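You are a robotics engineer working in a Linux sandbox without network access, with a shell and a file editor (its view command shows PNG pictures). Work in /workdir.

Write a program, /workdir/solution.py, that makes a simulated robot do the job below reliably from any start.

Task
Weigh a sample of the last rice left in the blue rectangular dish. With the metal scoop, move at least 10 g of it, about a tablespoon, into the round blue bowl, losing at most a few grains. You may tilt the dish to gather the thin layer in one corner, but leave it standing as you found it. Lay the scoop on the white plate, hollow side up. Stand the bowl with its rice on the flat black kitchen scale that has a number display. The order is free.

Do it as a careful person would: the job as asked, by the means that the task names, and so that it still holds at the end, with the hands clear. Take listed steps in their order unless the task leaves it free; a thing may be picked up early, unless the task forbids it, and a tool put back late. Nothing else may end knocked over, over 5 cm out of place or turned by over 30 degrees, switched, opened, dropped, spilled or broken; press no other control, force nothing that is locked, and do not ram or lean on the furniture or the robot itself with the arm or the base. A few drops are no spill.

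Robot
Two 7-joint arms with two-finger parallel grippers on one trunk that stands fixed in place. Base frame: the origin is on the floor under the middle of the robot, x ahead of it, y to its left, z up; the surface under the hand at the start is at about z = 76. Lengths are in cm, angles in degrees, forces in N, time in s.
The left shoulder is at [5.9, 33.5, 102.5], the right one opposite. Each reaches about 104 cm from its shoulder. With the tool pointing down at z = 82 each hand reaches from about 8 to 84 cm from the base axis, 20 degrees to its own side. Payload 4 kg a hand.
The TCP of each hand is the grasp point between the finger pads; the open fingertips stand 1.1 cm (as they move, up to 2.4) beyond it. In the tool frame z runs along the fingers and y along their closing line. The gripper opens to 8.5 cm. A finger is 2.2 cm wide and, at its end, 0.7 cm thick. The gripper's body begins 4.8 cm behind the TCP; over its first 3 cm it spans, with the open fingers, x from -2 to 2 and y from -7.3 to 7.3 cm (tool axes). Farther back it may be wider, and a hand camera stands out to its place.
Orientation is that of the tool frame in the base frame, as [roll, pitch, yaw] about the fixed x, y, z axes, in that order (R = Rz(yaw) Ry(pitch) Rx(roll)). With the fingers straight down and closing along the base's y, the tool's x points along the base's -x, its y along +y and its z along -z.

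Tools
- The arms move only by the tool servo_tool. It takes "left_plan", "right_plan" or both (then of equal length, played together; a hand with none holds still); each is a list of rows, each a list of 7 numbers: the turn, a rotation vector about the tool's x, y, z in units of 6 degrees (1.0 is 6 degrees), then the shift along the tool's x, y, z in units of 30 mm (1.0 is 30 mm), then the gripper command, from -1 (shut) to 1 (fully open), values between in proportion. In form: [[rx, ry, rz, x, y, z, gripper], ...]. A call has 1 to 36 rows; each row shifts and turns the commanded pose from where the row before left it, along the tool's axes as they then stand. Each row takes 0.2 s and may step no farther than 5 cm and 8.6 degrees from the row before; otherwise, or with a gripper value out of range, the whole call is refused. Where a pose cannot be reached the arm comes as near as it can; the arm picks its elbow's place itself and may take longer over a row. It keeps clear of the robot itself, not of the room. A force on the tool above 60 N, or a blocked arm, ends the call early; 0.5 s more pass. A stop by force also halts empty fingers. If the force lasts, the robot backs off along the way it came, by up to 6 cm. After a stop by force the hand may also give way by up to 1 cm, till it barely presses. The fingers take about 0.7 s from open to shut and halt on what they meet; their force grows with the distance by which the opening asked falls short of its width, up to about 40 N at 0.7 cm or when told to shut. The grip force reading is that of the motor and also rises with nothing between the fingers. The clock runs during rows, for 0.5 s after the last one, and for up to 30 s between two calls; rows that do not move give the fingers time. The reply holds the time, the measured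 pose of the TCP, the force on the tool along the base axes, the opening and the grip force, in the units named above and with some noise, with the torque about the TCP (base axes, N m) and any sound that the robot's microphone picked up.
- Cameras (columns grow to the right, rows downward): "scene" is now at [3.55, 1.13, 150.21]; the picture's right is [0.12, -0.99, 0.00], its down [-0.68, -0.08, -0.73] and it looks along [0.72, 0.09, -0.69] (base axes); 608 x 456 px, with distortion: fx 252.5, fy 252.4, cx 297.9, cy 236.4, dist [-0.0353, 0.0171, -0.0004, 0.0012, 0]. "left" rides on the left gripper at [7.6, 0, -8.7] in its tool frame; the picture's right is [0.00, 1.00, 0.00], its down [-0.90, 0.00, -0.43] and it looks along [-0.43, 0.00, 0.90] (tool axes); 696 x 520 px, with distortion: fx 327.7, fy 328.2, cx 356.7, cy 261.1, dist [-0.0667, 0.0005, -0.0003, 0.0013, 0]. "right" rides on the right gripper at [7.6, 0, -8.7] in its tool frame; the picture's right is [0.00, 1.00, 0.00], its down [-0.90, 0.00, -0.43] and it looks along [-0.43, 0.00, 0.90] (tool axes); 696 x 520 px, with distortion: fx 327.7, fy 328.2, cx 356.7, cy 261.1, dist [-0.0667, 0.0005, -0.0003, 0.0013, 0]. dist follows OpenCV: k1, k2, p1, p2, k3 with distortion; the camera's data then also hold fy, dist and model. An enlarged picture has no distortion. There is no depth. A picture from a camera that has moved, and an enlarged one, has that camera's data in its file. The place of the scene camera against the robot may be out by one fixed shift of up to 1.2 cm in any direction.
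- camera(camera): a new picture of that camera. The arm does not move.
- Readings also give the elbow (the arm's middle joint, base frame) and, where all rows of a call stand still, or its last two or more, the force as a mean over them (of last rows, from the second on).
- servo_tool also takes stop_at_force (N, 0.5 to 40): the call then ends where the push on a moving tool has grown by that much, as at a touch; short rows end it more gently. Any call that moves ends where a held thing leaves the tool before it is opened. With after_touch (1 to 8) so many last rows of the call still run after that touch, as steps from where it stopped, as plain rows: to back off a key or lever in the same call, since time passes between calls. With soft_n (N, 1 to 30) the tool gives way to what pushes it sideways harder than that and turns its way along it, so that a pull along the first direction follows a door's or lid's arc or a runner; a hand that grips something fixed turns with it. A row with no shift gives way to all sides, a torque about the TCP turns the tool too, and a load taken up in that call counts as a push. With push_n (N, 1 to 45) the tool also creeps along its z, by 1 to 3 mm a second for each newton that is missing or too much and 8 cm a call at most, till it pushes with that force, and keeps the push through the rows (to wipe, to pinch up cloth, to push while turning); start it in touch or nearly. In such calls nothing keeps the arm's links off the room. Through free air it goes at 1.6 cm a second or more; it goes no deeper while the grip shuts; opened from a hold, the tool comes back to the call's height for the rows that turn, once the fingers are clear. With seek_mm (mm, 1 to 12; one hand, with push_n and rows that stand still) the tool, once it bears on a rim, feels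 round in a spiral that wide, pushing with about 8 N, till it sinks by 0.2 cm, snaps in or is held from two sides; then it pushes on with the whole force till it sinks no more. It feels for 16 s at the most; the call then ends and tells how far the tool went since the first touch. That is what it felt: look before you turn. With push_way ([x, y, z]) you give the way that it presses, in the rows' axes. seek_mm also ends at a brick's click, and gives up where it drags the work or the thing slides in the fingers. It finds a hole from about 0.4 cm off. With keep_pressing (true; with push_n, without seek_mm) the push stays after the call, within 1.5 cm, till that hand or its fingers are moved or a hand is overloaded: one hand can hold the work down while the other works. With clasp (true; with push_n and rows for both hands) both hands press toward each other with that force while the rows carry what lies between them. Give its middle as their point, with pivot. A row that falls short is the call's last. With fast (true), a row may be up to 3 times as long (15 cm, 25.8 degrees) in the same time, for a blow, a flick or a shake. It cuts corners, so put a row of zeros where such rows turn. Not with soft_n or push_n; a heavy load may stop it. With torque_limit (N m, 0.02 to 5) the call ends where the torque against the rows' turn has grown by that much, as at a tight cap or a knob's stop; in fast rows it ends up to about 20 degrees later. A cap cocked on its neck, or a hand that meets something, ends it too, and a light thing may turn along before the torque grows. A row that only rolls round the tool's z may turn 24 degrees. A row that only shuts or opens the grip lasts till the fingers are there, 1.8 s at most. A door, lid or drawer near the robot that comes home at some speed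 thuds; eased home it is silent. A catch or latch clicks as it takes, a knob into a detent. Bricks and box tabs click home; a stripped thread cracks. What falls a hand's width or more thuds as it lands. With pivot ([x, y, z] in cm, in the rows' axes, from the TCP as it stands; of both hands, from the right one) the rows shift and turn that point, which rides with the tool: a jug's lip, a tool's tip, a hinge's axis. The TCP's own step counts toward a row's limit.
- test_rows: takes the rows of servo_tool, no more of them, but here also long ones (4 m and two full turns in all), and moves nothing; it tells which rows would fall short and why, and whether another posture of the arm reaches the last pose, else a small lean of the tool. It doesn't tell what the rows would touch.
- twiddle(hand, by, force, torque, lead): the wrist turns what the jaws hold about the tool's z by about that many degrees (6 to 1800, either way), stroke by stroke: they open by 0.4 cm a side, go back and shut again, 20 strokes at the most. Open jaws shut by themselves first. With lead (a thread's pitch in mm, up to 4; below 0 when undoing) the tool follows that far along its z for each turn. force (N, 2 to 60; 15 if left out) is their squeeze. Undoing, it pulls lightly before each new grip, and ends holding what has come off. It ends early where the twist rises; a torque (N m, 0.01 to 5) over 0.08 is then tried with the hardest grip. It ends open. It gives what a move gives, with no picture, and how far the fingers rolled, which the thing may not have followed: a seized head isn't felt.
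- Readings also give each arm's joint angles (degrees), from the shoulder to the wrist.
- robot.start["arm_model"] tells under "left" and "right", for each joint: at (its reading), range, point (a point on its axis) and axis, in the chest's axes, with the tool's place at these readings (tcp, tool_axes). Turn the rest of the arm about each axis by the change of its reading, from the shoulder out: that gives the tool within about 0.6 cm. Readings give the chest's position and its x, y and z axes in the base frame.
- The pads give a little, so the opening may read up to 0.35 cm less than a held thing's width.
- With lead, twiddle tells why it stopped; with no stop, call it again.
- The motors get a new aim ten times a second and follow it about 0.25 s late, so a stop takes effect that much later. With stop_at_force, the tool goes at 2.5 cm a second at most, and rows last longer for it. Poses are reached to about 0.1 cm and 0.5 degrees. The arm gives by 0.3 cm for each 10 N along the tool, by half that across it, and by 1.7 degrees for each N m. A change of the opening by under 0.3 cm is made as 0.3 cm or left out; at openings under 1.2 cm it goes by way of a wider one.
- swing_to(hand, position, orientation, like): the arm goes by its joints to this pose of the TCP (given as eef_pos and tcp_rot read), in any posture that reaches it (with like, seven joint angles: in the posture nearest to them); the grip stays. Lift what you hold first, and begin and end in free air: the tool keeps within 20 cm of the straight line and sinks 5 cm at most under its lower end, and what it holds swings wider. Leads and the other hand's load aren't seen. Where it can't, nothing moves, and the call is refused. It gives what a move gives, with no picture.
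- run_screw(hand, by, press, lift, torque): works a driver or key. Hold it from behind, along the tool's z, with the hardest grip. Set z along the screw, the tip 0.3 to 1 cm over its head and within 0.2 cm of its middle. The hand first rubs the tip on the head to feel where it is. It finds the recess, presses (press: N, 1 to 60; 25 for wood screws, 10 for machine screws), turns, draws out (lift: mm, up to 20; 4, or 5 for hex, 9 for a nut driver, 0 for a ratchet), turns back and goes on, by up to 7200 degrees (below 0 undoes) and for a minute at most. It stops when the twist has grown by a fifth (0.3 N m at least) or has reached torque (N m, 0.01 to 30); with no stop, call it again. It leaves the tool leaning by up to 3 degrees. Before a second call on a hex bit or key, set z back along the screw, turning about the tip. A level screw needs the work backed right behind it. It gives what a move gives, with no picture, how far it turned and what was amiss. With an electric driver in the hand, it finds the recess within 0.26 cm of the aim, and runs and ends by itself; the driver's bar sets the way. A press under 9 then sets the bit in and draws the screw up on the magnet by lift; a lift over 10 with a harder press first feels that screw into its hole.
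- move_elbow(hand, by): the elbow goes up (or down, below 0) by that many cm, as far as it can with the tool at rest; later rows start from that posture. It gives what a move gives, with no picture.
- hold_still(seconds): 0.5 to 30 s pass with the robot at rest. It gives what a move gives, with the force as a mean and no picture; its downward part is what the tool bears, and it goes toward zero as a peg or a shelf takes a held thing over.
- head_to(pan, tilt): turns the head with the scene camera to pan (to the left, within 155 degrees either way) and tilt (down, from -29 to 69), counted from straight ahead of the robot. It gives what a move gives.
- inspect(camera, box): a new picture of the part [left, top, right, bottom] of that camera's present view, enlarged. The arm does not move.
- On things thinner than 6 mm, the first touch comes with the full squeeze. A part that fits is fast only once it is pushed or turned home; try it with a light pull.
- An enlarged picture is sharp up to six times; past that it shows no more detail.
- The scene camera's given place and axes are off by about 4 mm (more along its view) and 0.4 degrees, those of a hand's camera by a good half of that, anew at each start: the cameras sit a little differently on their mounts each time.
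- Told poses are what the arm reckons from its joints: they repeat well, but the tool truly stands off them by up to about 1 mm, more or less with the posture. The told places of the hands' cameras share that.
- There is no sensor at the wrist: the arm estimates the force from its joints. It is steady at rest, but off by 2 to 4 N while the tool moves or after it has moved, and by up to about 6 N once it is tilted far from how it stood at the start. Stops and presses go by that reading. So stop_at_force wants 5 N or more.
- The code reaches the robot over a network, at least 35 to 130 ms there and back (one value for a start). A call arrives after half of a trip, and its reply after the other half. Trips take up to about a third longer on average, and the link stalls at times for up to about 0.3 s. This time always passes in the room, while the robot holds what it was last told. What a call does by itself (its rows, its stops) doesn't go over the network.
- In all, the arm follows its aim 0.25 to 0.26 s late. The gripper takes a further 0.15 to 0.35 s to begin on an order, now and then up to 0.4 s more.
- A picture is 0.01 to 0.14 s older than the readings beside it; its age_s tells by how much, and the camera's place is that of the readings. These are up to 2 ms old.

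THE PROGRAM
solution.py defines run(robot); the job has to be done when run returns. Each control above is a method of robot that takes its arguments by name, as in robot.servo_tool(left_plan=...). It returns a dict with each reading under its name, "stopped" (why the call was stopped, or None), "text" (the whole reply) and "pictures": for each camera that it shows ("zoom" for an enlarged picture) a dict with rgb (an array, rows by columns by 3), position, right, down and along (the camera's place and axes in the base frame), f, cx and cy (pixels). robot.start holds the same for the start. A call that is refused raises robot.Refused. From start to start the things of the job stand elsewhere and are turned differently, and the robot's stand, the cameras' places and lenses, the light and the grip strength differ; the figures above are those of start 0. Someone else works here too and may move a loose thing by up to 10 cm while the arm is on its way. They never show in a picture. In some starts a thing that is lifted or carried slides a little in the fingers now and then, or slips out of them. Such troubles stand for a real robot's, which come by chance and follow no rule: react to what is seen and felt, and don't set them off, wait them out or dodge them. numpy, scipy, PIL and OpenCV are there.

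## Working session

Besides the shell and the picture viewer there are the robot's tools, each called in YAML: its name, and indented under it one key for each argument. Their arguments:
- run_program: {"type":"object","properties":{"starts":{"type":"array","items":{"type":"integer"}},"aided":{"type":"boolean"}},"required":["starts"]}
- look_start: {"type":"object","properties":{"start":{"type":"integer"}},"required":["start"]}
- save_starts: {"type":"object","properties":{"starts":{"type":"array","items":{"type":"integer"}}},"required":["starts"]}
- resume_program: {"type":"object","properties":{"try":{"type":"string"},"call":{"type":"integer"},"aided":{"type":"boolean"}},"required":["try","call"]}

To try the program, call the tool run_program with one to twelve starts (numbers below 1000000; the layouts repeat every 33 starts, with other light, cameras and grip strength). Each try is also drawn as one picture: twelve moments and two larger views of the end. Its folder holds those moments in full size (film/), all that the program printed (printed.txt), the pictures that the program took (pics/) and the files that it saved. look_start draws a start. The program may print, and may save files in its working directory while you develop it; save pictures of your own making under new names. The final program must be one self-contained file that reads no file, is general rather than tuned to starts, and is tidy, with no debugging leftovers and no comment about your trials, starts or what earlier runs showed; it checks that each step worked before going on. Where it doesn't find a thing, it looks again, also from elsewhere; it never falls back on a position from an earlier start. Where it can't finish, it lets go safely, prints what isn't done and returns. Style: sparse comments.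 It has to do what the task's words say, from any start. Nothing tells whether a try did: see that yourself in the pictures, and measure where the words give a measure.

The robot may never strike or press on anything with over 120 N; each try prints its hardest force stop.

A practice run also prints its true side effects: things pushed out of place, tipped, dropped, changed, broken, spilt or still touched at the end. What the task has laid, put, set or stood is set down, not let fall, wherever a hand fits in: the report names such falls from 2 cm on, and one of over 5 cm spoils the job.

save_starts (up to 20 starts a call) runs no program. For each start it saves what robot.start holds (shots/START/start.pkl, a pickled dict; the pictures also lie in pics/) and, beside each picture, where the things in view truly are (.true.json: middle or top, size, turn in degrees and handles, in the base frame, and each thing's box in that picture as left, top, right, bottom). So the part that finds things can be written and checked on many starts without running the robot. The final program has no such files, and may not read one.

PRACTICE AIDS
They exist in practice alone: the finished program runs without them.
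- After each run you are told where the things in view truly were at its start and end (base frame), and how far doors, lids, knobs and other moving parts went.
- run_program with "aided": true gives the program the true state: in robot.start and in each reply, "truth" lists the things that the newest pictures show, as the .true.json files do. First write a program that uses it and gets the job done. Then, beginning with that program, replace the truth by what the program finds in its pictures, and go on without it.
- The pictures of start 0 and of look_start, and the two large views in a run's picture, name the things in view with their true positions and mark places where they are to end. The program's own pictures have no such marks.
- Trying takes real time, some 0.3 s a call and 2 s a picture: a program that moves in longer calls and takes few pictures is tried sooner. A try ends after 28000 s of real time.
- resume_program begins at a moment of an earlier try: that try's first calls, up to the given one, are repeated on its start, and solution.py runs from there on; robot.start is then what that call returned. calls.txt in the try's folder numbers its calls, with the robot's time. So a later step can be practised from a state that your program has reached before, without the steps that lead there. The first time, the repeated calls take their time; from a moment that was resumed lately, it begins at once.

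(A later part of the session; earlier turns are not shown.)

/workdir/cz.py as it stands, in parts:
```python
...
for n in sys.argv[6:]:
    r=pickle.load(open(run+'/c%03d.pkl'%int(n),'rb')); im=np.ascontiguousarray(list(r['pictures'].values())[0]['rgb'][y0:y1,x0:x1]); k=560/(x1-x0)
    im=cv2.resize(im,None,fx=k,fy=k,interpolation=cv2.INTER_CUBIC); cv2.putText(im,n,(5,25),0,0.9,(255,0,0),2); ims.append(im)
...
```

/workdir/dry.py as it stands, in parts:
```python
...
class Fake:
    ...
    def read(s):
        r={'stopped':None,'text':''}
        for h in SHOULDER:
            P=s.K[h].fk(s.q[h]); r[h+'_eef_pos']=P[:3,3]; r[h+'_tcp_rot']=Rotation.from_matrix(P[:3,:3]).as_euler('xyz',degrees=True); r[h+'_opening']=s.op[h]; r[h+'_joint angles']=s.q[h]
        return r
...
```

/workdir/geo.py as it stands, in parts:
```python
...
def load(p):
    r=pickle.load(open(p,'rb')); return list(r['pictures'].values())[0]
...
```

```bash
cd /workdir && cat p_move.py
```

```text
# ---------------------------------------------------------------- moving

DOWN = turn("y", 180)
SHOULDER = {"left": np.array([5.9, 33.5, 102.5]), "right": np.array([5.9, -33.5, 102.5])}
WRIST = np.array([0.0, 0.0, -31.0])
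SHUT = -1.0


class Setback(Exception):
    """A step did not work out."""


def hand_pose(point, yaw, lean=0.0):
    """Fingers down, then leaning toward the camera's side."""
    return shift(*point) @ turn("z", yaw) @ DOWN @ turn("y", lean)


def swing(a, b):
    """The shortest rotation vector that takes direction a to direction b."""
    axis = np.cross(a, b)
    return axis / (norm(axis) + 1e-12) * np.degrees(np.arctan2(norm(axis), np.dot(a, b)))


def difference(A, B):
    """The shift and the rotation vector that lead from A to B, in A's axes."""
    step = inv(A) @ B
    return np.r_[step[:3, 3], Rotation.from_matrix(step[:3, :3]).as_rotvec(degrees=True)]


def wrist_reach(hand, tool):
    return norm((apply(tool, WRIST) - SHOULDER[hand])[:2])


def camera_pose(picture):
    return frame_of(picture["position"], [picture["right"], picture["down"], picture["along"]])


class Linkage:
    """An arm's joints, from the model that the robot gives."""

    def __init__(self, start, hand):
        model = start["arm_model"][hand]
        self.chest = frame_of(start["chest position"], start["chest axes"])
        self.tool = frame_of(model["tcp"], model["tool_axes"])
        self.at, self.points, self.axes = (np.array(model[key], float) for key in ("at", "point", "axis"))
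        self.limits = np.transpose(model["range"])

    def forward(self, angles):
        turns = Rotation.from_rotvec(self.axes * (angles - self.at)[:, None], degrees=True).as_matrix()
        T = self.chest
        for R, point in zip(turns, self.points):
            T = T @ frame_of(point - R @ point, R.T)
        return T @ self.tool

    def easy_posture(self, pose):
        """Joint angles for the pose with the elbow up and the forearm hardly twisted, and how far they miss it."""
        def misfit(angles):
            return np.r_[difference(self.forward(angles), pose) * [1, 1, 1, 0.5, 0.5, 0.5],
                         0.004 * angles[2], 0.007 * angles[4]]

        best = min((least_squares(misfit, [0, 40, 0, 90, 0, 50, roll], bounds=self.limits, max_nfev=40)
                    for roll in (-80, 80)), key=lambda result: result.cost)
        return best.x, norm(best.fun[:6])


class Arms:
    """Leads the hands through poses and takes their pictures."""

    def __init__(self, robot):
        self.robot = robot
        self.reading = robot.start
        self.fingers = {hand: 1.0 for hand in SHOULDER}
        self.linkage = {hand: Linkage(robot.start, hand) for hand in SHOULDER}
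        self.mount = {hand: inv(self.pose(hand)) @ camera_pose(robot.start["pictures"][hand]) for hand in SHOULDER}

    def pose(self, hand):
        turned = Rotation.from_euler("xyz", self.reading[hand + "_tcp_rot"], degrees=True)
        return frame_of(self.reading[hand + "_eef_pos"], turned.as_matrix().T)

    def opening(self, hand):
        return self.reading[hand + "_opening"]

    def can_reach(self, hand, *poses):
        return all(self.linkage[hand].easy_posture(pose)[1] < 0.1 for pose in poses)

    def route(self, hand, targets, cm=4.8, degrees=8.4, about=(0, 0, 0), by_joints=False):
        """Poses through the targets, with the tool point `about` going in straight lines.

        With by_joints the hand turns on the first leg as it would if the joints went straight to an
        easy posture, which keeps the wrist from flipping over and running into its limits.
        """
        def attitude(share):
            if by_joints:
                return self.linkage[hand].forward(now + share * (easy - now))
            return start @ motion(share * difference(start, target))

        if by_joints:
            now = np.array(self.reading[hand + "_joint angles"])
            easy, miss = self.linkage[hand].easy_posture(targets[0])
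            by_joints = miss < 0.5
        steps = [self.pose(hand)]
        for target in targets:
            start = steps[-1]
            a, b = apply(start, about), apply(target, about)
            count, excess = 0, 2
            while excess > 1:
                count = int(count * min(excess, 2)) + 1
                leg = [frame_of(a + share * (b - a), attitude(share)[:3, :3].T) @ inv(shift(*about))
                       for share in np.arange(1, count) / count] + [target]
                excess = np.max([np.divide(apart(p, q), (cm, degrees)) for p, q in zip([start] + leg, leg)])
                if by_joints:
                    excess = max(excess, np.abs(easy - now).max() / (12 * count))
            steps += leg
            by_joints = False
        return steps

    def rows(self, hand, steps, count):
        moves = [difference(a, b) for a, b in zip(steps, steps[1:])] + [np.zeros(6)] * (count + 1 - len(steps))
        return [[float(v) for v in (*move[3:] / 6, *move[:3] / 3, self.fingers[hand])] for move in moves]

    def play(self, routes, **options):
        """Run the routes together; True if they ended at a touch that was asked for."""
        count = max(len(steps) for steps in routes.values()) - 1
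        plans = {hand + "_plan": self.rows(hand, steps, count) for hand, steps in routes.items()}
        for first in range(0, count, 36):
            try:
                self.reading = self.robot.servo_tool(**{k: v[first:first + 36] for k, v in plans.items()}, **options)
            except self.robot.Refused as refusal:
                raise Setback(f"a move was refused ({refusal})")
            if self.reading["stopped"]:
                if "stop_at_force" in options:
                    return True
                raise Setback(f"a move was stopped ({self.reading['stopped']})")
            for hand, steps in routes.items():
                cm, degrees = apart(self.pose(hand), steps[:first + 37][-1])
                if cm > 1.5 or degrees > 5:
                    raise Setback("a pose was out of reach")
        return False

    def move(self, hand, *targets, cm=4.8, degrees=8.4, about=(0, 0, 0), by_joints=False, **options):
        return self.play({hand: self.route(hand, targets, cm, degrees, about, by_joints)}, **options)

    def unwind(self, hand, pose):
        """Take an empty hand to the pose in the easy posture, whatever posture the arm is in."""
        angles = Rotation.from_matrix(pose[:3, :3]).as_euler("xyz", degrees=True)
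        try:
            self.reading = self.robot.swing_to(hand=hand, position=pose[:3, 3].tolist(), orientation=angles.tolist(),
                                               like=self.linkage[hand].easy_posture(pose)[0].tolist())
        except self.robot.Refused:
            self.move(hand, pose)

    def set_fingers(self, hand, command):
        self.fingers[hand] = command
        self.reading = self.robot.servo_tool(**{hand + "_plan": [[0, 0, 0, 0, 0, 0, command]]})
        return self.opening(hand)

    def look(self, hand):
        picture = self.robot.camera(camera=hand)["pictures"][hand]
        view = View(picture)
        view.tool = camera_pose(picture) @ inv(self.mount[hand])
        hide_fingers(view, view.tool, self.opening(hand))
        return view

    def enlarge(self, hand, point, radius):
        """A close view of what lies within that radius of the point."""
        lens = self.robot.start["pictures"][hand]
        size = np.array(np.shape(lens["rgb"])[1::-1])
        *across, depth = apply(inv(self.pose(hand) @ self.mount[hand]), point)
        half = size * min(0.5, radius * lens["f"] / depth / size[1])
        middle = np.clip(np.array(across) * lens["f"] / depth + (lens["cx"], lens["cy"]), half, size - half)
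        box = [int(v) for v in (*middle - half, *middle + half)]
        return View(self.robot.inspect(camera=hand, box=box)["pictures"]["zoom"])

    def aim(self, hand, eye, point, yaw):
        """The pose with the camera at eye and the point in the part of the picture above the fingers."""
        upright = hand_pose((0, 0, 0), yaw)
        lean = swing(apply(upright, (-0.17, 0, 1)), np.subtract(point, eye))
        return motion([*eye, *lean]) @ upright @ inv(shift(*self.mount[hand][:3, 3]))

    def overlook(self, hand, x, y, yaw):
        offset = np.array([x, y]) - SHOULDER[hand][:2]
        eye = np.r_[SHOULDER[hand][:2] + offset * min(1, 47 / norm(offset)), TABLE + 44]
        return self.aim(hand, eye, (x, y, TABLE), yaw)
```

```bash
cd /workdir && sed -n 1,330p p_job.py
```

```text
# ---------------------------------------------------------------- the job

AJAR = 0.15
FIRM = 1.83
CLEAR = 12.5
PLATE_FLOOR = 0.8
PAN = np.array([1.8, 0.0, 1.8])
SCOOP_SHAPE = np.vstack([box_corners((0, 4.5, 9, 13.4), (-3.8, 3.8), [0]), box_corners(np.linspace(-8.7, 13.4, 9), [0], [2])])
HAND_SHAPE = np.vstack([box_corners((-1.1, 1.1), (-3.3, 3.3), (2.1, 0)), box_corners((-1.9, 1.9), (-4.6, 4.6), [-3]),
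                        box_corners((-2, 2), (-6.6, 6.6), (-5.5, -8)), box_corners((-4, 4), (-3, 3), (-12, -16)),
                        box_corners([9.5], (-2.5, 2.5), [-9])])
PRESS_SHAPE = np.vstack([box_corners([-1], (-12, 12), [8.5]), box_corners((5, 32), (-15, 15), (0, 11))])
DISH_BOXES = ((10.6, 9), (13, 4.8))
FINGERTIPS = box_corners((-1.1, 1.1), (-1.8, 1.8), [2.3])
SHUT_FINGERS = box_corners((-1.9, 1.9), (-2.5, 0, 2.5), [-3])

# One stroke: the lip's place along the dish, its height over the table, and the scoop's pitch.
STROKE = [(-3, 3, 42), (-2.5, 0.5, 42), (0, 0.5, 34), (3, 0.5, 27), (6, 0.5, 20), (8.4, 0.5, 16), (8.2, 1.2, 14),
          (8.2, 3, 10), (8.2, 5, 8)]
LANES = (-0.5, -2.8, -1.5)

# Square cm of visible rice: worth a trip to the bowl, carried in all, and in the bowl for well over 10 g.
SOME_RICE, ENOUGH_CARRIED, ENOUGH_IN_BOWL = 4.0, 14.0, 35.0


def lip_at(frame, x, y, z, pitch):
    return frame @ shift(x, y, z) @ turn("y", pitch) @ shift(*-LIP)


def rolled(frame, z, angle, slope=50):
    """The scoop with its lip at height z, rolled about a sloping axis through the lip."""
    return frame @ shift(0, 0, z) @ turn("y", slope) @ turn("x", -angle) @ turn("y", -27.6) @ shift(*-LIP)


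def gap_to_box(frame, half, points):
    """The distance of each point from a rectangle, below 0 inside it."""
    outside = np.abs(apply(inv(frame), points)[..., :2]) - half
    return norm(np.maximum(outside, 0), axis=-1) + np.minimum(outside.max(-1), 0)


def outline_block(thing, pose):
    rim = np.vstack([curve for curve, _ in thing.curves(None)])
    return apply(pose, np.vstack([rim, rim * [0.6, 0.6, 0]]))


def pitch_of(scoop):
    return -np.degrees(np.arcsin(scoop[2, 0]))


def on_table(scoop):
    return scoop[2, 3] < TABLE + 0.4


def slanting_grasp(scoop, lean=52):
    return hand_pose((scoop @ PINCH)[:3, 3], yaw_of(scoop) + 180, lean - pitch_of(scoop)) @ shift(0, 0, -0.8)


def top_grasp(scoop, side=180):
    return hand_pose(apply(scoop, (-1.9, 0, 2.05)) + 0.7 * UP, yaw_of(scoop) + side)


class Job:
    def __init__(self, robot):
        self.robot = robot
        self.arms = Arms(robot)
        self.places = {}
        self.hints = []             # weak fits during a search; they count where several views agree
        self.unmoved = None         # the thing that a search has just found in its old place
        self.grip = None            # the scoop's pose in the left hand
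        self.first_grip = None
        self.unseen = False         # the last look could not tell how the scoop sits
        self.camera_error = np.eye(4)
        self.hold = None            # the bowl's pose in the right hand
        self.setbacks = 0
        self.strokes = 0
        self.load = 0.0
        self.carried = 0.0

    # ---- finding things

    def spot(self, view, thing, anywhere=False):
        """Update the thing's place from a view; False if it does not show there."""
        known = self.places.get(thing.name)
        free = view.free.copy()
        for other in {BOWL.name: (DISH,), SCALE.name: (DISH, BOWL)}.get(thing.name, ()):
            if other.name in self.places:
                view.hide(outline_block(other, self.places[other.name]), 2 * (thing is not BOWL))
        if thing is SCOOP and BAR.name in self.places:
            view.hide(apply(self.places[BAR.name], PRESS_SHAPE))
        if thing is PLATE:
            view.hide_glare()
        if known is not None and not anywhere:
            box = known[:2, 3] - 12, known[:2, 3] + 12
        else:
            beside_dish = thing is PLATE or thing is SCOOP and known is None
            right = self.places[DISH.name][1, 3] + 10 if beside_dish else view.eye[1] - 48
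            box = (44, right), (88, right + 96)
        if thing is SCOOP:
            thing = thing._replace(possible=self.could_lie)
        fit, enough = find(view, thing, *box), thing.enough
        if known is not None:
            same = fit_on_table(view, thing, known)
            if same.score > fit.score - 0.05 and same.seen > 0.3 and apart(same.pose, known)[0] < 1.2:
                fit, enough = same, enough * min(1, 0.45 + same.seen)
            if thing.name in ASKEW and (known[2, 3] > TABLE + 0.5 or anywhere and fit.score < enough + 0.05):
                askew = self.find_askew(view, thing, known[:2, 3])
                if askew.score > max(fit.score + 0.05, thing.enough + 0.03):
                    fit = askew
        view.free = free
        if anywhere:
            enough *= 0.8 if sum(apart(fit.pose, hint)[0] < 1 for hint in self.hints) > 1 else 1
            self.hints.append(fit.pose)
            if thing.name == SCOOP.name and fit.seen < 0.6:
                return False
        if fit.score >= enough:
            self.places[thing.name] = fit.pose
        return fit.score >= enough

    def find_askew(self, view, thing, near):
        if thing.name == SCOOP.name:
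            fit = find_in_dish(view, self.dish_frame())
            if fit.score > 0.76:
                return fit
        return best_of(find(view, way._replace(possible=thing.possible), near - 14, near + 14) for way in ASKEW[thing.name])

    def could_lie(self, scoop):
        """False where the scoop would be off the table's front or would pass through the dish's wall."""
        dish = self.places[DISH.name]
        keel = apply(scoop, np.vstack([HANDLE_AXIS, np.linspace(0, 1, 14)[:, None] * LIP]))
        gaps = gap_to_box(dish, (9.5, 8), keel[keel[:, 2] < TABLE + 4.5])
        return apply(scoop, (3, 0, 0))[0] > dish[0, 3] - 10 and not (any(gaps < -1) and any(gaps > 1))

    def search(self, hand, thing):
        """Look for the thing from above, from several places."""
        known = self.places.get(thing.name)
        x, y = (62, SHOULDER[hand][1]) if known is None else known[:2, 3]
        self.hints = []
        for dx, dy in ((0, 0), (0, 16), (0, -16), (9, 0), (-7, 0)):
            view = self.view_from_above(hand, x + dx, y + dy)
            if self.spot(view, thing, anywhere=True):
                return view
        raise Setback(f"the {thing.name} was not found")

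    def in_sight(self, hand, view, thing):
        """Follow the thing in a close view; False if the hand had to go and search for it."""
        before, trusted = self.places[thing.name], self.unmoved is thing
        self.unmoved = None
        if self.spot(view, thing) or trusted:
            return True
        self.search(hand, thing)
        if apart(before, self.places[thing.name])[0] < 2:
            self.unmoved = thing
        return False

    def view_from_above(self, hand, x, y):
        if hand == "right" and self.hold is not None:
            self.carry_bowl(shift(-5, 0, 12) @ self.bowl_aloft(x, y), cm=2.5)
            return self.look_past_bowl()
        if hand == "right" and self.grip is not None:
            self.wait_over_dish()
        self.rise(hand, TABLE + 16)
        beside_scoop = hand == "left" and self.grip is not None
        pose = self.arms.overlook(hand, x - 20 * beside_scoop, y, 100 if hand == "left" else -70)
        self.arms.move(hand, pose, by_joints=True)
        return self.look_past_scoop() if beside_scoop else self.arms.look(hand)

    def rise(self, hand, height=TABLE + 24):
        """Straight up, and toward the shoulder where the arm is stretched out."""
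        tool = self.arms.pose(hand)
        if tool[2, 3] < height - 1:
            up = shift(0, 0, height - tool[2, 3]) @ tool
            arm = apply(up, WRIST) - SHOULDER[hand]
            self.arms.move(hand, shift(*min(0, 71 / norm(arm) - 1) * arm[:2], 0) @ up)

    def lookout(self):
        """From here the right hand sees into the bowl and leaves room for the scoop."""
        bowl = self.places[BOWL.name][:3, 3]
        return self.arms.aim("right", bowl + [-10, -19, 45], bowl, -70)

    def survey(self):
        arms = self.arms
        arms.unwind("left", arms.overlook("left", 62, 32, 10))
        arms.unwind("right", arms.overlook("right", 62, -22, 0))
        views = {hand: arms.look(hand) for hand in SHOULDER}
        self.spot(views["right"], BAR)
        for hand, thing in (("left", DISH), ("right", SCALE), ("right", BOWL), ("left", SCOOP), ("left", PLATE)):
            if not self.spot(views[hand], thing) and not (thing is DISH and self.spot(views["right"], thing)):
                self.search(hand, thing)

    # ---- taking the scoop

    def behind_row(self, points):
        """How far the points reach past the row of dishes, toward the tall appliances at the back."""
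        return points[:, 0].max() - self.places[DISH.name][0, 3] - 15

    def gap(self, points):
        """How far the points stay from the dish and the plate, sideways, where they are not above them."""
        gaps = [20.0]
        low = points[points[:, 2] < TABLE + 6.8]
        if len(low):
            gaps += [gap_to_box(self.places[DISH.name], half, low).min() for half in DISH_BOXES]
        low = points[points[:, 2] < TABLE + 2.6]
        if len(low):
            gaps.append(norm(low[:, :2] - self.places[PLATE.name][:2, 3], axis=1).min() - 10)
        return min(gaps)

    def room(self, scoop, tool):
        """The clearance for the hand to come down on a scoop on the table and to lift it."""
        hand = apply(tool, HAND_SHAPE)
        return min(self.gap(hand), -self.behind_row(hand), self.gap(apply(scoop, SCOOP_SHAPE)) + 0.7)

    def working_grasp(self, scoop):
        """The hand's pose on the handle, slanting from behind, or None where the arm cannot get there."""
        for lean in range(52, 43, -1):
            tool = slanting_grasp(scoop, lean)
            if wrist_reach("left", tool) > 25.3:
                free = self.room(scoop, tool) > 0.3 if on_table(scoop) else pitch_of(scoop) > 8
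                return tool if free and -115 < yaw_of(scoop) < 70 and wrist_reach("left", tool) < 66 else None
        return None

    def approach_scoop(self, pose_for, height):
        """Look from that height above the hand's pose on the scoop; gives the pose, or None if the scoop lies elsewhere."""
        arms = self.arms
        before = self.places[SCOOP.name]
        tool = pose_for(before)
        arms.play({"left": arms.route("left", [shift(0.5, 0, 14) @ tool, shift(0, 0, height) @ tool], by_joints=True),
                   "right": arms.route("right", [self.lookout()], by_joints=True)})
        if not self.in_sight("left", arms.look("left"), SCOOP):
            return None
        scoop = self.places[SCOOP.name]
        if apart(scoop @ PINCH, before @ PINCH)[0] > 2 or apart(level(scoop), level(before))[1] > 12:
            self.rise("left", tool[2, 3] + 14)
            return None
        better = pose_for(scoop)
        return level(scoop) @ inv(level(before)) @ tool if better is None else better

    def close_on_scoop(self, grasp_for):
        """Come down on the handle and shut; False if the scoop turned out to lie elsewhere."""
        arms = self.arms
        arms.fingers["left"] = AJAR
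        tool = self.approach_scoop(grasp_for, 5)
        if tool is None:
            return False
        if arms.move("left", shift(0, 0, 2.8) @ tool, tool, cm=2, stop_at_force=10):
            arms.move("left", shift(0, 0, 0.3) @ arms.pose("left"))
        self.shut_on_handle()
        return True

    def shut_on_handle(self):
        if not 1.1 < self.arms.set_fingers("left", SHUT) < 2.7:
            raise Setback("the fingers missed the scoop's handle")
        self.grip = self.first_grip = inv(self.arms.pose("left")) @ self.places[SCOOP.name]

    def take_scoop(self):
        if self.setbacks:
            self.search("left", SCOOP)
        for _ in range(8):
            if self.working_grasp(self.places[SCOOP.name]) is None:
                self.turn_scoop_round()
            elif self.close_on_scoop(self.working_grasp):
                self.lift_for_work()
                return
        raise Setback("the scoop could not be taken")

    def lift_scoop(self, height):
        tool = self.arms.pose("left")
        back = max(-0.3, self.behind_row(apply(tool @ self.grip, SCOOP_SHAPE)))
        self.arms.move("left", shift(-back, 0, height) @ tool, cm=2.8)

    def lift_for_work(self):
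        self.check_fresh_grip()
        self.lift_scoop(13)
        if not on_table(self.places[SCOOP.name]):
            self.load = self.look_past_scoop().load

    def check_fresh_grip(self):
        """While the scoop still lies on the table, any height or pitch seen in it is the camera's error."""
        tool = self.arms.pose("left")
        self.look_past_scoop(margin=0)
        if self.loose() or apart(self.grip @ PINCH, self.first_grip @ PINCH)[0] > 1.3:
            self.grip = None
            raise Setback("the fingers did not get a good grip on the scoop")
        if on_table(self.places[SCOOP.name]):
            seen = tool @ inv(self.camera_error) @ self.grip
            levelling = motion([*seen[:2, 3], TABLE + LYING[0][2, 3], *swing(seen[:3, 0], seen[:3, 0] * [1, 1, 0])])
            true = levelling @ shift(*-seen[:3, 3]) @ seen
            cm, degrees = apart(seen, true)
            if cm < 0.6 and degrees < 3:
                self.camera_error = inv(tool) @ true @ inv(seen) @ tool
                self.grip = inv(tool) @ true
        self.first_grip = self.grip

    def free_places(self):
        """Places between the dish and the plate where the scoop could lie ready for the working grasp, best first."""
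        dish = self.places[DISH.name]
        middle = apply(self.places[SCOOP.name], (2.3, 0, 0))
        rated = []
        for yaw in range(-60, 21, 20):
            options = []
            for x in dish[0, 3] + np.arange(-3, 6, 2):
                for y in dish[1, 3] + np.arange(17, 45, 1.5):
                    place = standing(x, y, yaw) @ shift(-2.3, 0, 0) @ LYING[0]
                    shape = apply(place, SCOOP_SHAPE)
                    gap = self.gap(shape)
                    tool = self.working_grasp(place) if gap > 1 and self.behind_row(shape) < -2 else None
                    if tool is not None:
                        gap = min(gap, self.gap(apply(tool, HAND_SHAPE)), 4)
                        options.append((0.1 * np.hypot(x - middle[0], y - middle[1]) + 0.01 * abs(yaw + 20) - 2 * gap
                                        + max(0, 31 - wrist_reach("left", tool)), place))
            rated += sorted(options, key=lambda option: option[0])[:1]
        return [place for _, place in sorted(rated, key=lambda option: option[0])]

    def turn_scoop_round(self):
        """Take the scoop from straight above and lay it down again with its handle toward the arm."""
        now = self.places[SCOOP.name]
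        sides = [side for side in (180, 0) if not on_table(now) or self.room(now, top_grasp(now, side)) > 0.3]
        for place in self.free_places():
            for side in sides:
                if self.arms.can_reach("left", top_grasp(now, side), top_grasp(place, side)):
                    if self.close_on_scoop(lambda scoop: top_grasp(scoop, side)):
                        self.first_grip = inv(top_grasp(place, side)) @ place
                        self.lift_scoop(9)
                        self.lay_scoop_at(place)
                    return
        if on_table(now) and len(sides) < 2:
            self.slide_scoop_clear()
        else:
            for thing in (SCOOP, PLATE, DISH):
                self.search("left", thing)
            raise Setback("there was no room to turn the scoop round")
```

```bash
cd /workdir && sed -n '331,$p' p_job.py; cat p_dev.py
```

```text
    def pressing_pose(self, scoop):
        """Shut fingers standing in the scoop's hollow, as near its middle as the surroundings allow."""
        def merit(tool):
            return min(1.5, self.gap(apply(tool, SHUT_FINGERS)), -self.behind_row(apply(tool, HAND_SHAPE)))

        return max((hand_pose(apply(level(scoop), (x, y, 2.4)), 100) for y in (0, -0.8, 0.8) for x in (5.5, 8, 3, 10.5)),
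                   key=merit)

    def way_clear(self, scoop):
        """The shortest slide that leaves room round the scoop's handle."""
        def cost(step):
            moved = shift(*step) @ scoop
            overhang = self.places[DISH.name][0, 3] - 5 - apply(moved, (4, 0, 0))[0]
            return norm(step) + 10 * max(0, 2.5 - self.room(moved, top_grasp(moved))) + 10 * max(0, overhang)

        return min((np.array([x, y, 0]) for x in range(-9, 10) for y in range(-9, 10)), key=cost)

    def slide_scoop_clear(self):
        arms = self.arms
        arms.fingers["left"] = SHUT
        tool = self.approach_scoop(self.pressing_pose, 9)
        if tool is None:
            return
        arms.move("left", shift(0, 0, 1.5) @ tool, tool, cm=1.5, stop_at_force=8)
        if apart(arms.pose("left"), tool)[0] > 1.5:
            raise Setback("the fingers did not get into the scoop's hollow")
        slide = shift(*self.way_clear(self.places[SCOOP.name]))
        arms.move("left", slide @ arms.pose("left"), cm=0.6, push_n=8)
        self.places[SCOOP.name] = slide @ self.places[SCOOP.name]
        self.search("left", SCOOP)

    # ---- putting the scoop down

    def laying_pose(self, place):
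        """The hand's pose that lays the scoop there; much sag or twist is left to the table to take out."""
        pinch = (self.grip @ PINCH)[:3, 3]
        usual = place @ inv(self.first_grip)
        slip = Rotation.from_matrix((self.first_grip @ inv(self.grip))[:3, :3]).as_rotvec(degrees=True)
        tool = usual @ motion([0, 0, 0, *slip * min(1, 10 / (norm(slip) + 1e-9))])
        tool[:3, 3] += (place @ PINCH)[:3, 3] - apply(tool, pinch)
        return shift(0, 0, max(0.05, place[2, 3] + 0.2 - apply(tool, FINGERTIPS)[:, 2].min())) @ tool

    def lay_scoop_at(self, place):
        """Any turning is done toward the table's front, away from the appliances."""
        def drawn_back(tool):
            return shift(min(0, self.places[DISH.name][0, 3] - 2 - apply(tool, middle)[0]), 0, 0) @ tool

        middle = apply(self.grip, (2.3, 0, 1.5))
        above = shift(0, 0, 9) @ self.laying_pose(place)
        self.arms.move("left", drawn_back(self.arms.pose("left")))
        self.arms.move("left", drawn_back(above), above, degrees=7, about=middle, by_joints=True)
        self.put_scoop_down(place)

    def put_scoop_down(self, place):
        arms = self.arms
        self.feel_scoop()
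        tool = self.laying_pose(place)
        arms.move("left", shift(0, 0, 2) @ tool, cm=2)
        arms.move("left", tool, cm=0.5, stop_at_force=12)
        arms.set_fingers("left", AJAR)
        self.grip = None
        self.places[SCOOP.name] = place
        arms.move("left", shift(0, 0, 4) @ tool, shift(0, 0, 12) @ tool, cm=3)

    def place_on_plate(self):
        x, y = self.places[PLATE.name][:2, 3]
        options = [standing(x, y, yaw) @ shift(-4.8, 0, PLATE_FLOOR) @ LYING[0] for yaw in range(-70, 11, 10)]
        return min(options, key=lambda place: abs(wrist_reach("left", place @ inv(self.first_grip)) - 40))

    def lay_scoop(self):
        self.hold_scoop_firmly()
        if self.load > 1:
            self.hover(DISH, lambda: lip_at(self.dish_frame(), 2, -1, CLEAR, 8), cm=2, degrees=4)
            self.tip_out(self.dish_frame() @ shift(2, -1, 0))
        self.hover(PLATE, lambda: shift(0, 0, 10) @ self.laying_pose(self.place_on_plate()) @ self.grip, by_joints=True)
        self.put_scoop_down(self.place_on_plate())
        view = self.search("left", SCOOP)
        scoop = self.places[SCOOP.name]
        view.hide(apply(scoop, SCOOP_SHAPE + [0, 0, 1.5]), 4)
        self.spot(view, PLATE)
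        if norm((apply(scoop, (4.8, 0, 0)) - self.places[PLATE.name][:3, 3])[:2]) > 3.5:
            raise Setback("the scoop is not on the plate")

    # ---- scooping and pouring

    def carry(self, *poses, **options):
        self.arms.move("left", *(pose @ inv(self.grip) for pose in poses), about=apply(self.grip, LIP), **options)

    def feel_scoop(self):
        if self.arms.opening("left") < 0.9:
            raise Setback("the scoop slipped out of the fingers")

    def loose(self):
        """The handle tapers, so the fingers close further as it slides toward their edge."""
        sag = norm(swing(self.first_grip[:3, 0], self.grip[:3, 0]))
        return self.arms.opening("left") < FIRM or sag > 25 or self.unseen

    def reseat(self):
        """Rest the scoop in the dish, its handle on the rim, and take a fresh grip."""
        def rest():
            return lip_at(self.dish_frame(), 7.6, self.lane(LANES[0]), 0.5, 13)

        arms = self.arms
        self.rise("left", TABLE + 22)
        arms.move("left", shift(0, 0, 15) @ self.laying_pose(rest()), cm=2.5, degrees=6, by_joints=self.load < 1)
        self.spot(self.look_past_scoop(), DISH)
        tool = self.laying_pose(rest())
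        arms.move("left", shift(0, 0, 15) @ tool, shift(0, 0, 8) @ tool, cm=2.5)
        arms.move("left", tool, cm=0.8, stop_at_force=8)
        arms.set_fingers("left", -0.2)
        self.grip, self.places[SCOOP.name] = None, rest()
        arms.move("left", slanting_grasp(rest()), cm=0.6, degrees=4, stop_at_force=8)
        self.shut_on_handle()
        self.lift_for_work()

    def look_past_scoop(self, margin=0.13):
        """Measure how the scoop sits in the fingers, and give the view with the scoop blanked out."""
        self.feel_scoop()
        view = self.arms.look("left")
        fit = fit_held_scoop(view, view.tool @ inv(self.camera_error) @ self.grip, margin)
        self.unseen = fit.score < 0.6
        if not self.unseen:
            self.grip = self.camera_error @ inv(view.tool) @ fit.pose
        view.load = grain_area(view, fit.pose @ shift(11.4, 0, 0.6), 3, 3.5, lambda x, y: (x < 1) & (np.abs(y) < 2.2))
        view.hide(apply(fit.pose, np.vstack([SCOOP_RIM, box_corners((0, 14), (-2.6, 2.6), (0, 2))])), 6)
        view.hide(apply(fit.pose, box_corners((-8.7, 0), (-1.2, 1.2), [2.3])), 6)
        return view

    def wait_over_dish(self):
        self.carry(lip_at(self.dish_frame(), -4, -1, CLEAR, 20), cm=3, by_joints=self.load < 1)

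    def watch_bowl(self):
        view = self.arms.enlarge("right", self.places[BOWL.name][:3, 3] + 4 * UP, 16)
        view.hide(apply(self.arms.pose("left") @ self.grip, np.vstack([SCOOP_RIM, SCOOP_SHAPE])), 12)
        return view

    def hover(self, thing, pose_for, **options):
        """Bring the scoop over the thing until a look finds both as they were expected, or the grip loose."""
        arms = self.arms
        for _ in range(6):
            if apart(arms.pose("right"), self.lookout())[0] > 2:
                arms.move("right", self.lookout(), by_joints=True)
            self.carry(pose_for(), **options)
            hand, view = "left", self.look_past_scoop()
            scoop = arms.pose("left") @ self.grip
            if self.loose() and thing is not PLATE:
                return False
            if thing is BOWL:
                hand, view = "right", self.watch_bowl()
            if self.in_sight(hand, view, thing) and norm((apply(scoop, LIP) - apply(pose_for(), LIP))[:2]) < 2.5:
                return True
        raise Setback(f"the scoop could not be brought over the {thing.name}")

    def dish_frame(self):
        """On the table under the dish's middle, with x along the dish toward the robot's right."""
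        dish = self.places[DISH.name]
        return standing(*dish[:2, 3], -90 + wrap(2 * (yaw_of(dish) + 90)) / 2)

    def too_near_press(self, point):
        """How far to draw back a lip at that point so that the scoop's side clears the sandwich press's handle."""
        if BAR.name not in self.places:
            return np.clip(point[0] - self.places[DISH.name][0, 3] - 0.5, 0, 3)
        x, y, _ = apply(inv(self.places[BAR.name]), point)
        return np.clip(x + 6.3, 0, 3) * (abs(y) < 20)

    def lane(self, wanted):
        return min(wanted, -self.too_near_press(self.places[DISH.name][:3, 3]))

    def dig(self):
        """One stroke along the dish's floor, which gathers the rice against the far end."""
        lane = LANES[self.strokes % len(LANES)]
        if self.hover(DISH, lambda: lip_at(self.dish_frame(), 0, lane, CLEAR, 24), by_joints=True):
            self.strokes += 1
            path = [lip_at(self.dish_frame(), x, self.lane(lane), z, pitch) for x, z, pitch in STROKE]
            self.carry(path[0], cm=2.5)
            self.carry(*path[1:], cm=0.8, degrees=3)
            self.carry(lip_at(self.dish_frame(), 7.5, self.lane(lane), CLEAR, 8), cm=1.5)
            self.load = self.look_past_scoop().load

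    def pouring_frame(self):
        """On the table under the bowl, clear of the press, with x pointing away from the dish as reach allows."""
        spot = self.places[BOWL.name][:3, 3] + [0, -1.2, 0]
        spot[0] -= self.too_near_press(spot)
        x, y, _ = spot - self.places[DISH.name][:3, 3] - [-2, 15, 0]
        first = np.clip(np.degrees(np.arctan2(y, x)), -100, -60)
        for yaw in np.arange(first, -45, 4):
            frame = standing(*spot[:2], yaw)
            if wrist_reach("left", rolled(frame, 0, 175) @ inv(self.grip)) < 62:
                break
        return frame

    def tip_out(self, frame):
        """The rice clings until the scoop is past upright, which the arm reaches by rolling it round its lip."""
        self.carry(*(rolled(frame, 6.5 - angle / 90, angle) for angle in range(0, 176, 25)), cm=3)
        self.carry(rolled(frame, 6.5, 175, 40), rolled(frame, 9.5, 175, 18), cm=2, degrees=4)
        remains = self.look_past_scoop().load
        self.carry(rolled(frame, CLEAR, 175))
        if remains > max(self.load / 2, 2):
            raise Setback("the rice did not leave the scoop")
        self.load = 0.0

    def pour(self):
        load = self.load
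        if not self.hover(BOWL, lambda: lip_at(self.pouring_frame(), 0, 0, CLEAR, 8), cm=2, degrees=4):
            return False
        self.tip_out(self.pouring_frame())
        self.carried += load
        return True

    def rice_in_bowl(self):
        """Square cm of rice in the bowl, seen by the right hand while the scoop waits over the dish."""
        self.wait_over_dish()
        view = self.watch_bowl()
        if not self.spot(view, BOWL):
            self.search("right", BOWL)
            view = self.watch_bowl()
        return grain_area(view, self.places[BOWL.name] @ shift(0, 0, 1.8), 7, 7, lambda x, y: np.hypot(x, y) < 5.2)

    def hold_scoop_firmly(self):
        if self.grip is None:
            self.take_scoop()
        if self.loose():
            self.reseat()

    def move_rice(self):
        for _ in range(24):
            self.hold_scoop_firmly()
            if self.load >= SOME_RICE:
                if self.pour() and self.carried > ENOUGH_CARRIED and self.rice_in_bowl() > ENOUGH_IN_BOWL:
                    return
            elif self.strokes < 8:
                self.dig()
        raise Setback("too little rice reached the bowl")

    # ---- the bowl

    def way_out(self):
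        """The shortest slide that takes the bowl from under the sandwich press's handle."""
        centre = self.places[BOWL.name][:3, 3]
        if centre[2] > TABLE + 0.5:
            return np.zeros(3)
        if BAR.name not in self.places:
            return np.array([min(0, self.places[DISH.name][0, 3] - 3 - centre[0]), 0, 0])

        def cost(step):
            at = centre + step
            bar = gap_to_box(self.places[BAR.name] @ shift(2.6, 0, 0), (4, 11.5), at) - 7.5
            dish = min(gap_to_box(self.places[DISH.name], half, at) for half in DISH_BOXES) - 7.5
            scale = gap_to_box(self.places[SCALE.name], (11, 8.5), at) - 5.6
            return norm(step) + 10 * (max(0, 1.2 - bar) + max(0, 0.5 - dish) + max(0, 0.5 - scale))

        return min((np.array([x, y, 0]) for x in np.arange(-10, 0.1, 0.5) for y in np.arange(-6, 0.1, 0.5)), key=cost)

    def take_bowl(self):
        arms = self.arms
        grasp = RIM @ turn("y", -17) @ hand_pose((0, 0, 0), -90)
        arms.fingers["right"] = AJAR
        view = self.search("right", BOWL)
        self.spot(view, SCALE)
        self.spot(view, BAR)
        for _ in range(6):
            before = self.places[BOWL.name]
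            arms.move("right", before @ grasp @ shift(0, 0, -14), before @ grasp @ shift(0, 0, -6), by_joints=True)
            if self.in_sight("right", arms.look("right"), BOWL) and apart(before, self.places[BOWL.name])[0] < 1.5:
                break
        else:
            raise Setback("the bowl could not be taken")
        bowl = self.places[BOWL.name]
        arms.move("right", bowl @ grasp @ shift(0, 0, -4), bowl @ grasp, cm=2)
        if not 0.4 < arms.set_fingers("right", SHUT) < 2.4:
            raise Setback("the fingers missed the bowl's rim")
        self.hold = inv(arms.pose("right")) @ bowl
        out = shift(*self.way_out())
        del self.places[BOWL.name]
        self.carry_bowl(shift(0, 0, 0.25) @ out @ bowl, self.bowl_aloft(*(out @ bowl)[:2, 3]), cm=1.2)

    def bowl_aloft(self, x, y):
        """The bowl sags in the fingers, so it is carried with its far side turned up a little."""
        return shift(x, y, TABLE + 4.5) @ RIM @ turn("y", -6) @ inv(RIM)

    def carry_bowl(self, *poses, **options):
        self.arms.move("right", *(pose @ inv(self.hold) for pose in poses), **options)

    def look_past_bowl(self):
        view = self.arms.look("right")
        fit = fit_held_bowl(view, view.tool @ self.hold)
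        if self.arms.opening("right") < 0.4 or fit.score < 0.55:
            raise Setback("the bowl is not seen in the fingers")
        self.hold = inv(view.tool) @ fit.pose
        view.hide(apply(fit.pose, np.vstack([ring(7.5, 6.8), ring(7, 4), ring(4, 0)])), 6)
        return view

    def bring_bowl_over_scale(self):
        for _ in range(6):
            pan = apply(self.places[SCALE.name], PAN)
            x, y = (self.arms.pose("right") @ self.hold)[:2, 3]
            self.carry_bowl(self.bowl_aloft(min(x, pan[0]), pan[1] + np.clip(y - pan[1], -4, 4)),
                            self.bowl_aloft(*pan[:2]), cm=2.5)
            if self.in_sight("right", self.look_past_bowl(), SCALE):
                if norm(apply(self.places[SCALE.name], PAN) - pan) < 1.5:
                    return
        raise Setback("the scale was not found under the bowl")

    def put_bowl_down(self, point):
        arms = self.arms
        self.carry_bowl(shift(*point + 1.2 * UP), cm=1.5)
        self.carry_bowl(shift(*point - 0.3 * UP), cm=0.5, stop_at_force=9)
        arms.set_fingers("right", AJAR)
        self.hold = None
        self.places[BOWL.name] = shift(*point)
        arms.move("right", arms.pose("right") @ shift(0, 0, -12))

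    def weigh(self):
        if self.hold is None:
            self.take_bowl()
        self.bring_bowl_over_scale()
        self.put_bowl_down(apply(self.places[SCALE.name], PAN))
        self.spot(self.search("right", BOWL), SCALE)
        bowl = self.places[BOWL.name]
        if norm(bowl[:3, 3] - apply(self.places[SCALE.name], PAN)) > 3 or bowl[2, 2] < 0.99:
            raise Setback("the bowl does not stand on the scale")

    # ---- setbacks

    def regroup(self):
        """See what the hands still hold and lift them clear. What they have lost may lie askew under them."""
        arms = self.arms
        if self.grip is not None and arms.set_fingers("left", SHUT) < 0.9:
            self.places[SCOOP.name] = shift(0, 0, 1) @ level(arms.pose("left") @ self.grip)
            self.grip, self.load = None, 0.0
        if self.hold is not None and arms.set_fingers("right", SHUT) < 0.4:
            self.places[BOWL.name] = shift(0, 0, 1) @ level(arms.pose("right") @ self.hold)
            self.hold = None
        for hand, held in (("left", self.grip), ("right", self.hold)):
            if held is None:
                if arms.fingers[hand] < AJAR:
                    arms.set_fingers(hand, AJAR)
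                self.withdraw(hand)
        if self.grip is not None:
            self.rise("left")

    def withdraw(self, hand):
        """Take an empty hand up and to its own side, out of any awkward posture."""
        with suppress(Setback):
            self.rise(hand)
        self.arms.unwind(hand, self.arms.overlook(hand, 62, SHOULDER[hand][1], 100 if hand == "left" else -70))

    def let_go(self):
        """Put down whatever is still held."""
        if self.grip is not None:
            self.lay_scoop_at((self.free_places() + [self.place_on_plate()])[0])
        if self.hold is not None:
            pan = apply(self.places[SCALE.name], PAN)
            self.carry_bowl(self.bowl_aloft(*pan[:2]), cm=2.5)
            self.put_bowl_down(pan)

    def attempt(self, step, tries):
        for _ in range(tries):
            try:
                step()
                return True
            except Setback as setback:
                print(f"Setback: {setback}.")
                self.setbacks += 1
            try:
                self.regroup()
            except Setback as setback:
                print(f"Setback: {setback}.")
        return False


def run(robot):
    job = Job(robot)
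    if not job.attempt(job.survey, 2):
        print("Not done: any of the job, as not all of its things were found.")
        return
    if not job.attempt(job.move_rice, 8):
        print("Not done: moving 10 g of rice into the bowl.")
    if not job.attempt(job.lay_scoop, 5):
        print("Not done: laying the scoop on the plate.")
    if not job.attempt(job.weigh, 5):
        print("Not done: standing the bowl on the scale.")
    job.attempt(job.let_go, 2)


# ================================================================ DEV ONLY
import glob as _glob, pickle as _pk, time as _tm, sys as _sys
np.set_printoptions(precision=2, suppress=True, linewidth=200)
import builtins as _bi
def print(*a, **k):
    with open('log.txt', 'a') as f: _bi.print(*a, file=f)
    if a and str(a[0]).startswith(('Setback', 'Not done', 'Traceback')): _bi.print(*a)
_D = {'n': 0, 'truth': {}, 'clock': 0}
_NAMES = {'dish': 'oven dish', 'bowl': 'cereal bowl', 'plate': 'side plate', 'scale': 'kitchen scale', 'scoop': 'flour scoop'}
class _Proxy:
    def __init__(s, r):
        s._r = r; s.start = r.start; s.Refused = r.Refused; s._old = None
        if globals().get('_REPLAY'):
            s._old = _glob.glob('/workdir/runs/%s_*' % _REPLAY[0])[0]; s.start = _pk.load(open(s._old + '/start.pkl', 'rb'))
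        _pk.dump(dict(s.start), open('start.pkl', 'wb'))
    def __getattr__(s, name):
        f = getattr(s._r, name)
        def call(**kw):
            _D['n'] += 1; fn = '%s%03d.pkl' % ('c' if name in ('camera', 'inspect') else 's', _D['n'])
            if s._old and _D['n'] <= _REPLAY[1]: r = _pk.load(open(s._old + '/' + fn, 'rb'))
            else:
                try: r = f(**kw)
                except s.Refused as e: r = {'refused': str(e)}
            _pk.dump(dict(r), open(fn, 'wb'))
            if 'refused' in r: print('#%d %s REFUSED %s' % (_D['n'], name, r['refused'])); raise s.Refused(r['refused'])
            if r.get('clock', 0) > globals().get('_LIMIT', 330) and name == 'servo_tool': raise RuntimeError('dev time limit')
            t = r.get('truth')
            if t: _D['truth'] = {x['name']: x for x in (t['things'] if isinstance(t, dict) else t)}
            who = '/'.join(fr.f_code.co_name for fr in (_sys._getframe(k) for k in (4, 3, 2)) if fr.f_code.co_name not in ('move', 'play', 'look', 'carry', 'call', 'w'))
            if name == 'servo_tool':
                for h in ('left', 'right'):
                    if h + '_plan' in kw:
                        print('#%d t=%.1f %s %s rows=%d' % (_D['n'], r['clock'], who, h, len(kw[h + '_plan'])), r[h + '_eef_pos'], 'F', r[h + '_ft_force'], 'op', r[h + '_opening'], r[h + '_gripper_force'], [int(a) for a in r[h + '_joint angles']], r['stopped'] or '')
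                if r['stopped'] or 'out of reach' in r['text'] or 'sound' in r['text'] or 'heard' in r['text']: print('   TEXT', r['text'][:500].replace('\n', ' | '))
            elif name in ('camera', 'inspect'):
                print('#%d %s %s' % (_D['n'], who, kw))
            else: print('#%d t=%.1f %s' % (_D['n'], r['clock'], name), kw.get('hand'), r.get(str(kw.get('hand')) + '_joint angles'))
            return r
        return call
def _wrap(owner, name, show):
    f = owner[name] if isinstance(owner, dict) else getattr(owner, name)
    def w(*a, **k):
        r = f(*a, **k); show(r, *a, **k); return r
    owner.__setitem__(name, w) if isinstance(owner, dict) else setattr(owner, name, w)
def _show_find(f, view, thing, low, high):
    t = _D['truth'].get(_NAMES.get(thing.name))
    c = apply(level(f.pose), (2.25, 0.45, 0)) if thing.name == 'scoop' else f.pose[:3, 3]
    print('    find %s %.2f seen %.2f' % (thing.name, f.score, f.seen), c[:2], '%.0f' % yaw_of(f.pose), ('err', c[:2] - t['centre'][:2], t['yaw'], t['tilt']) if t else '')
def _show_held(f, view, expected, margin):
    D = inv(expected @ PINCH) @ f.pose @ PINCH; t = _D['truth'].get('flour scoop')
    c = apply(f.pose @ inv(LYING[0]), [[2.25, 0.45, 2.07], [-4.35, 0.4, 2.5]])
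    print('    held %.2f' % f.score, D[:3, 3], Rotation.from_matrix(D[:3, :3]).as_rotvec(degrees=True).round(1), 'lip', apply(f.pose, LIP), ('err', c[0] - t['centre'], c[1] - t['handles'][0], t['centre']) if t else '')
_wrap(globals(), 'find', _show_find); _wrap(globals(), 'fit_held_scoop', _show_held)
_wrap(globals(), 'fit_held_bowl', lambda f, v, e: print('    heldbowl %.2f' % f.score, apply(f.pose, (0, 0, 3.4)), np.degrees(f.pose[:2, 2]), _D['truth'].get('cereal bowl')))
_wrap(globals(), 'grain_area', lambda r, *a, **k: print('    grain %.1f' % r))
_wrap(Job, 'spot', lambda r, s, v, th, **k: print('    spot', th.name, r, s.places[th.name][:2, 3] if r else ''))
_run = run
def run(robot):
    p = _Proxy(robot)
    try: (globals().get('_experiment') or _run)(p)
    except Exception:
        import traceback; print(traceback.format_exc())
    print('END')
    try:
        p.inspect(camera='scene', box=[330, 130, 608, 338])
    except Exception as e: print(e)
```

```bash
cd /workdir && cat cm.py ends.py summ.py | head -90; ls runs | tail -14; grep -n "take_bowl\|search" runs/024_start202/log.txt | head -20
```

```text
import sys,glob,pickle,numpy as np,cv2,os
# usage: cm.py run n1 n2 ... : montage of pickled camera replies
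run=glob.glob('/workdir/runs/%s'%(sys.argv[1].replace(':','_start') if ':' in sys.argv[1] else sys.argv[1]+'*'))[0]
fs=sorted(glob.glob(run+'/**/c[0-9][0-9][0-9].pkl',recursive=True))
if len(sys.argv)>2: fs=[f for f in fs if str(int(f[-7:-4])) in sys.argv[2:]]
ims=[]
for f in fs:
    r=pickle.load(open(f,'rb')); im=np.ascontiguousarray(list(r['pictures'].values())[0]['rgb']); im=cv2.resize(im,(696,520))
    cv2.putText(im,f[-7:-4],(5,25),0,0.9,(255,0,0),2); ims.append(im)
c=2 if len(ims)<=4 else 3 if len(ims)<=9 else 4
while len(ims)%c: ims.append(ims[0]*0)
M=np.vstack([np.hstack(ims[i:i+c]) for i in range(0,len(ims),c)])
if M.shape[1]>1800: M=cv2.resize(M,None,fx=1800/M.shape[1],fy=1800/M.shape[1],interpolation=cv2.INTER_AREA)
cv2.imwrite('/workdir/v/a.png',M[...,::-1])
import sys,glob,cv2,numpy as np
# usage: ends.py RUN [starts] : the two large end views of each try
fs=sorted(glob.glob('/workdir/runs/%s_*/film.png'%sys.argv[1]))
if len(sys.argv)>2: fs=[f for f in fs if f.split('start')[-1].split('/')[0] in sys.argv[2:]]
ims=[]
for f in fs:
    im=cv2.imread(f)[600:]; im=np.hstack([im[40:300,53:587],im[0:260,760:1126]]).copy()
    cv2.putText(im,f.split('/')[-2],(5,22),0,0.7,(0,0,255),2); ims.append(im)
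if len(ims)%2: ims.append(ims[0]*0)
cv2.imwrite('/workdir/v/a.png',np.vstack([np.hstack(ims[i:i+2]) for i in range(0,len(ims),2)]))
import sys,glob,re
for d in sorted(glob.glob('/workdir/runs/%s_*'%sys.argv[1]),key=lambda d:int(d.split('start')[-1])):
    L=open(d+'/log.txt').read().splitlines(); out=[]; n=0
    held=[float(l.split()[1]) for l in L if l.startswith('    held ')]
    gr=[l.split()[1] for l in L if l.startswith('    grain') and float(l.split()[1])>1.5]
    for i,l in enumerate(L):
        m=re.match(r'#(\d+) ',l)
        if m: n=m[1]
        if re.match(r'    spot .* False',l): out.append('#%s %s/%s'%(n,l.split()[1],re.search(r'\d\.\d\d',L[i-1])[0]))
        if 'Setback' in l or 'REFUSED' in l or 'Traceback' in l: out.append('#%s %s'%(n,l[:60]))
        m=re.search(r' F \[(.*?)\]',l)
        if m and max(abs(float(v)) for v in m[1].split(','))>8: out.append('#%s F %s'%(n,m[1]))
        m=re.match(r'    held \S+ \[(.*?)\] \[(.*?)\]',l)
        if m and (max(abs(float(v)) for v in m[1].split())>0.6 or max(abs(float(v)) for v in m[2].split())>6): out.append('#%s slip %s | %s'%(n,' '.join(m[1].split()),' '.join(m[2].split())))
        if 'heard' in l or 'sound' in l: out.append('#%s SOUND'%n)
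    print(d.split('/')[-1],'held min',min(held or [0]),'grain',' '.join(gr),'\n     ','; '.join(out))
023_start6
023_start88
024_start200
024_start201
024_start202
024_start203
024_start204
024_start205
024_start206
024_start207
024_start208
024_start209
024_start210
024_start211
138:#63 take_bowl {'camera': 'right'}
147:#68 take_bowl {'camera': 'right'}
151:#70 t=151.3 take_bowl/set_fingers right rows=1 [58.97, -31.76, 81.74] F [-1.7, 0.9, 1.8] op 1.12 20.1 [4, 36, 4, 107, -6, 19, 94] 
```

```bash
cd /workdir && cat > gl.py <<'E'
import sys,glob,pickle,re,numpy as np,cv2
# usage: gl.py RUN : the right hand's first view in take_bowl, for lost grains
ims=[]
for d in sorted(glob.glob('/workdir/runs/%s_*'%sys.argv[1])):
    if len(sys.argv)>2 and d.split('start')[-1] not in sys.argv[2:]: continue
    L=open(d+'/log.txt').read()
    m=re.findall(r"#(\d+) \S*take_bowl\S* \{'camera'",L)
    if not m: continue
    r=pickle.load(open(d+'/c%03d.pkl'%int(m[0]),'rb')); im=np.ascontiguousarray(list(r['pictures'].values())[0]['rgb'])
    im=cv2.resize(im[20:380,130:600],None,fx=1.25,fy=1.25,interpolation=cv2.INTER_CUBIC)
    cv2.putText(im,d.split('/')[-1],(5,25),0,0.8,(255,0,0),2); ims.append(im)
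c=3
while len(ims)%c: ims.append(ims[0]*0)
cv2.imwrite('/workdir/v/a.png',np.vstack([np.hstack(ims[i:i+c]) for i in range(0,len(ims),c)])[...,::-1])
E
python3 gl.py 024
```

```text
(no output)
```

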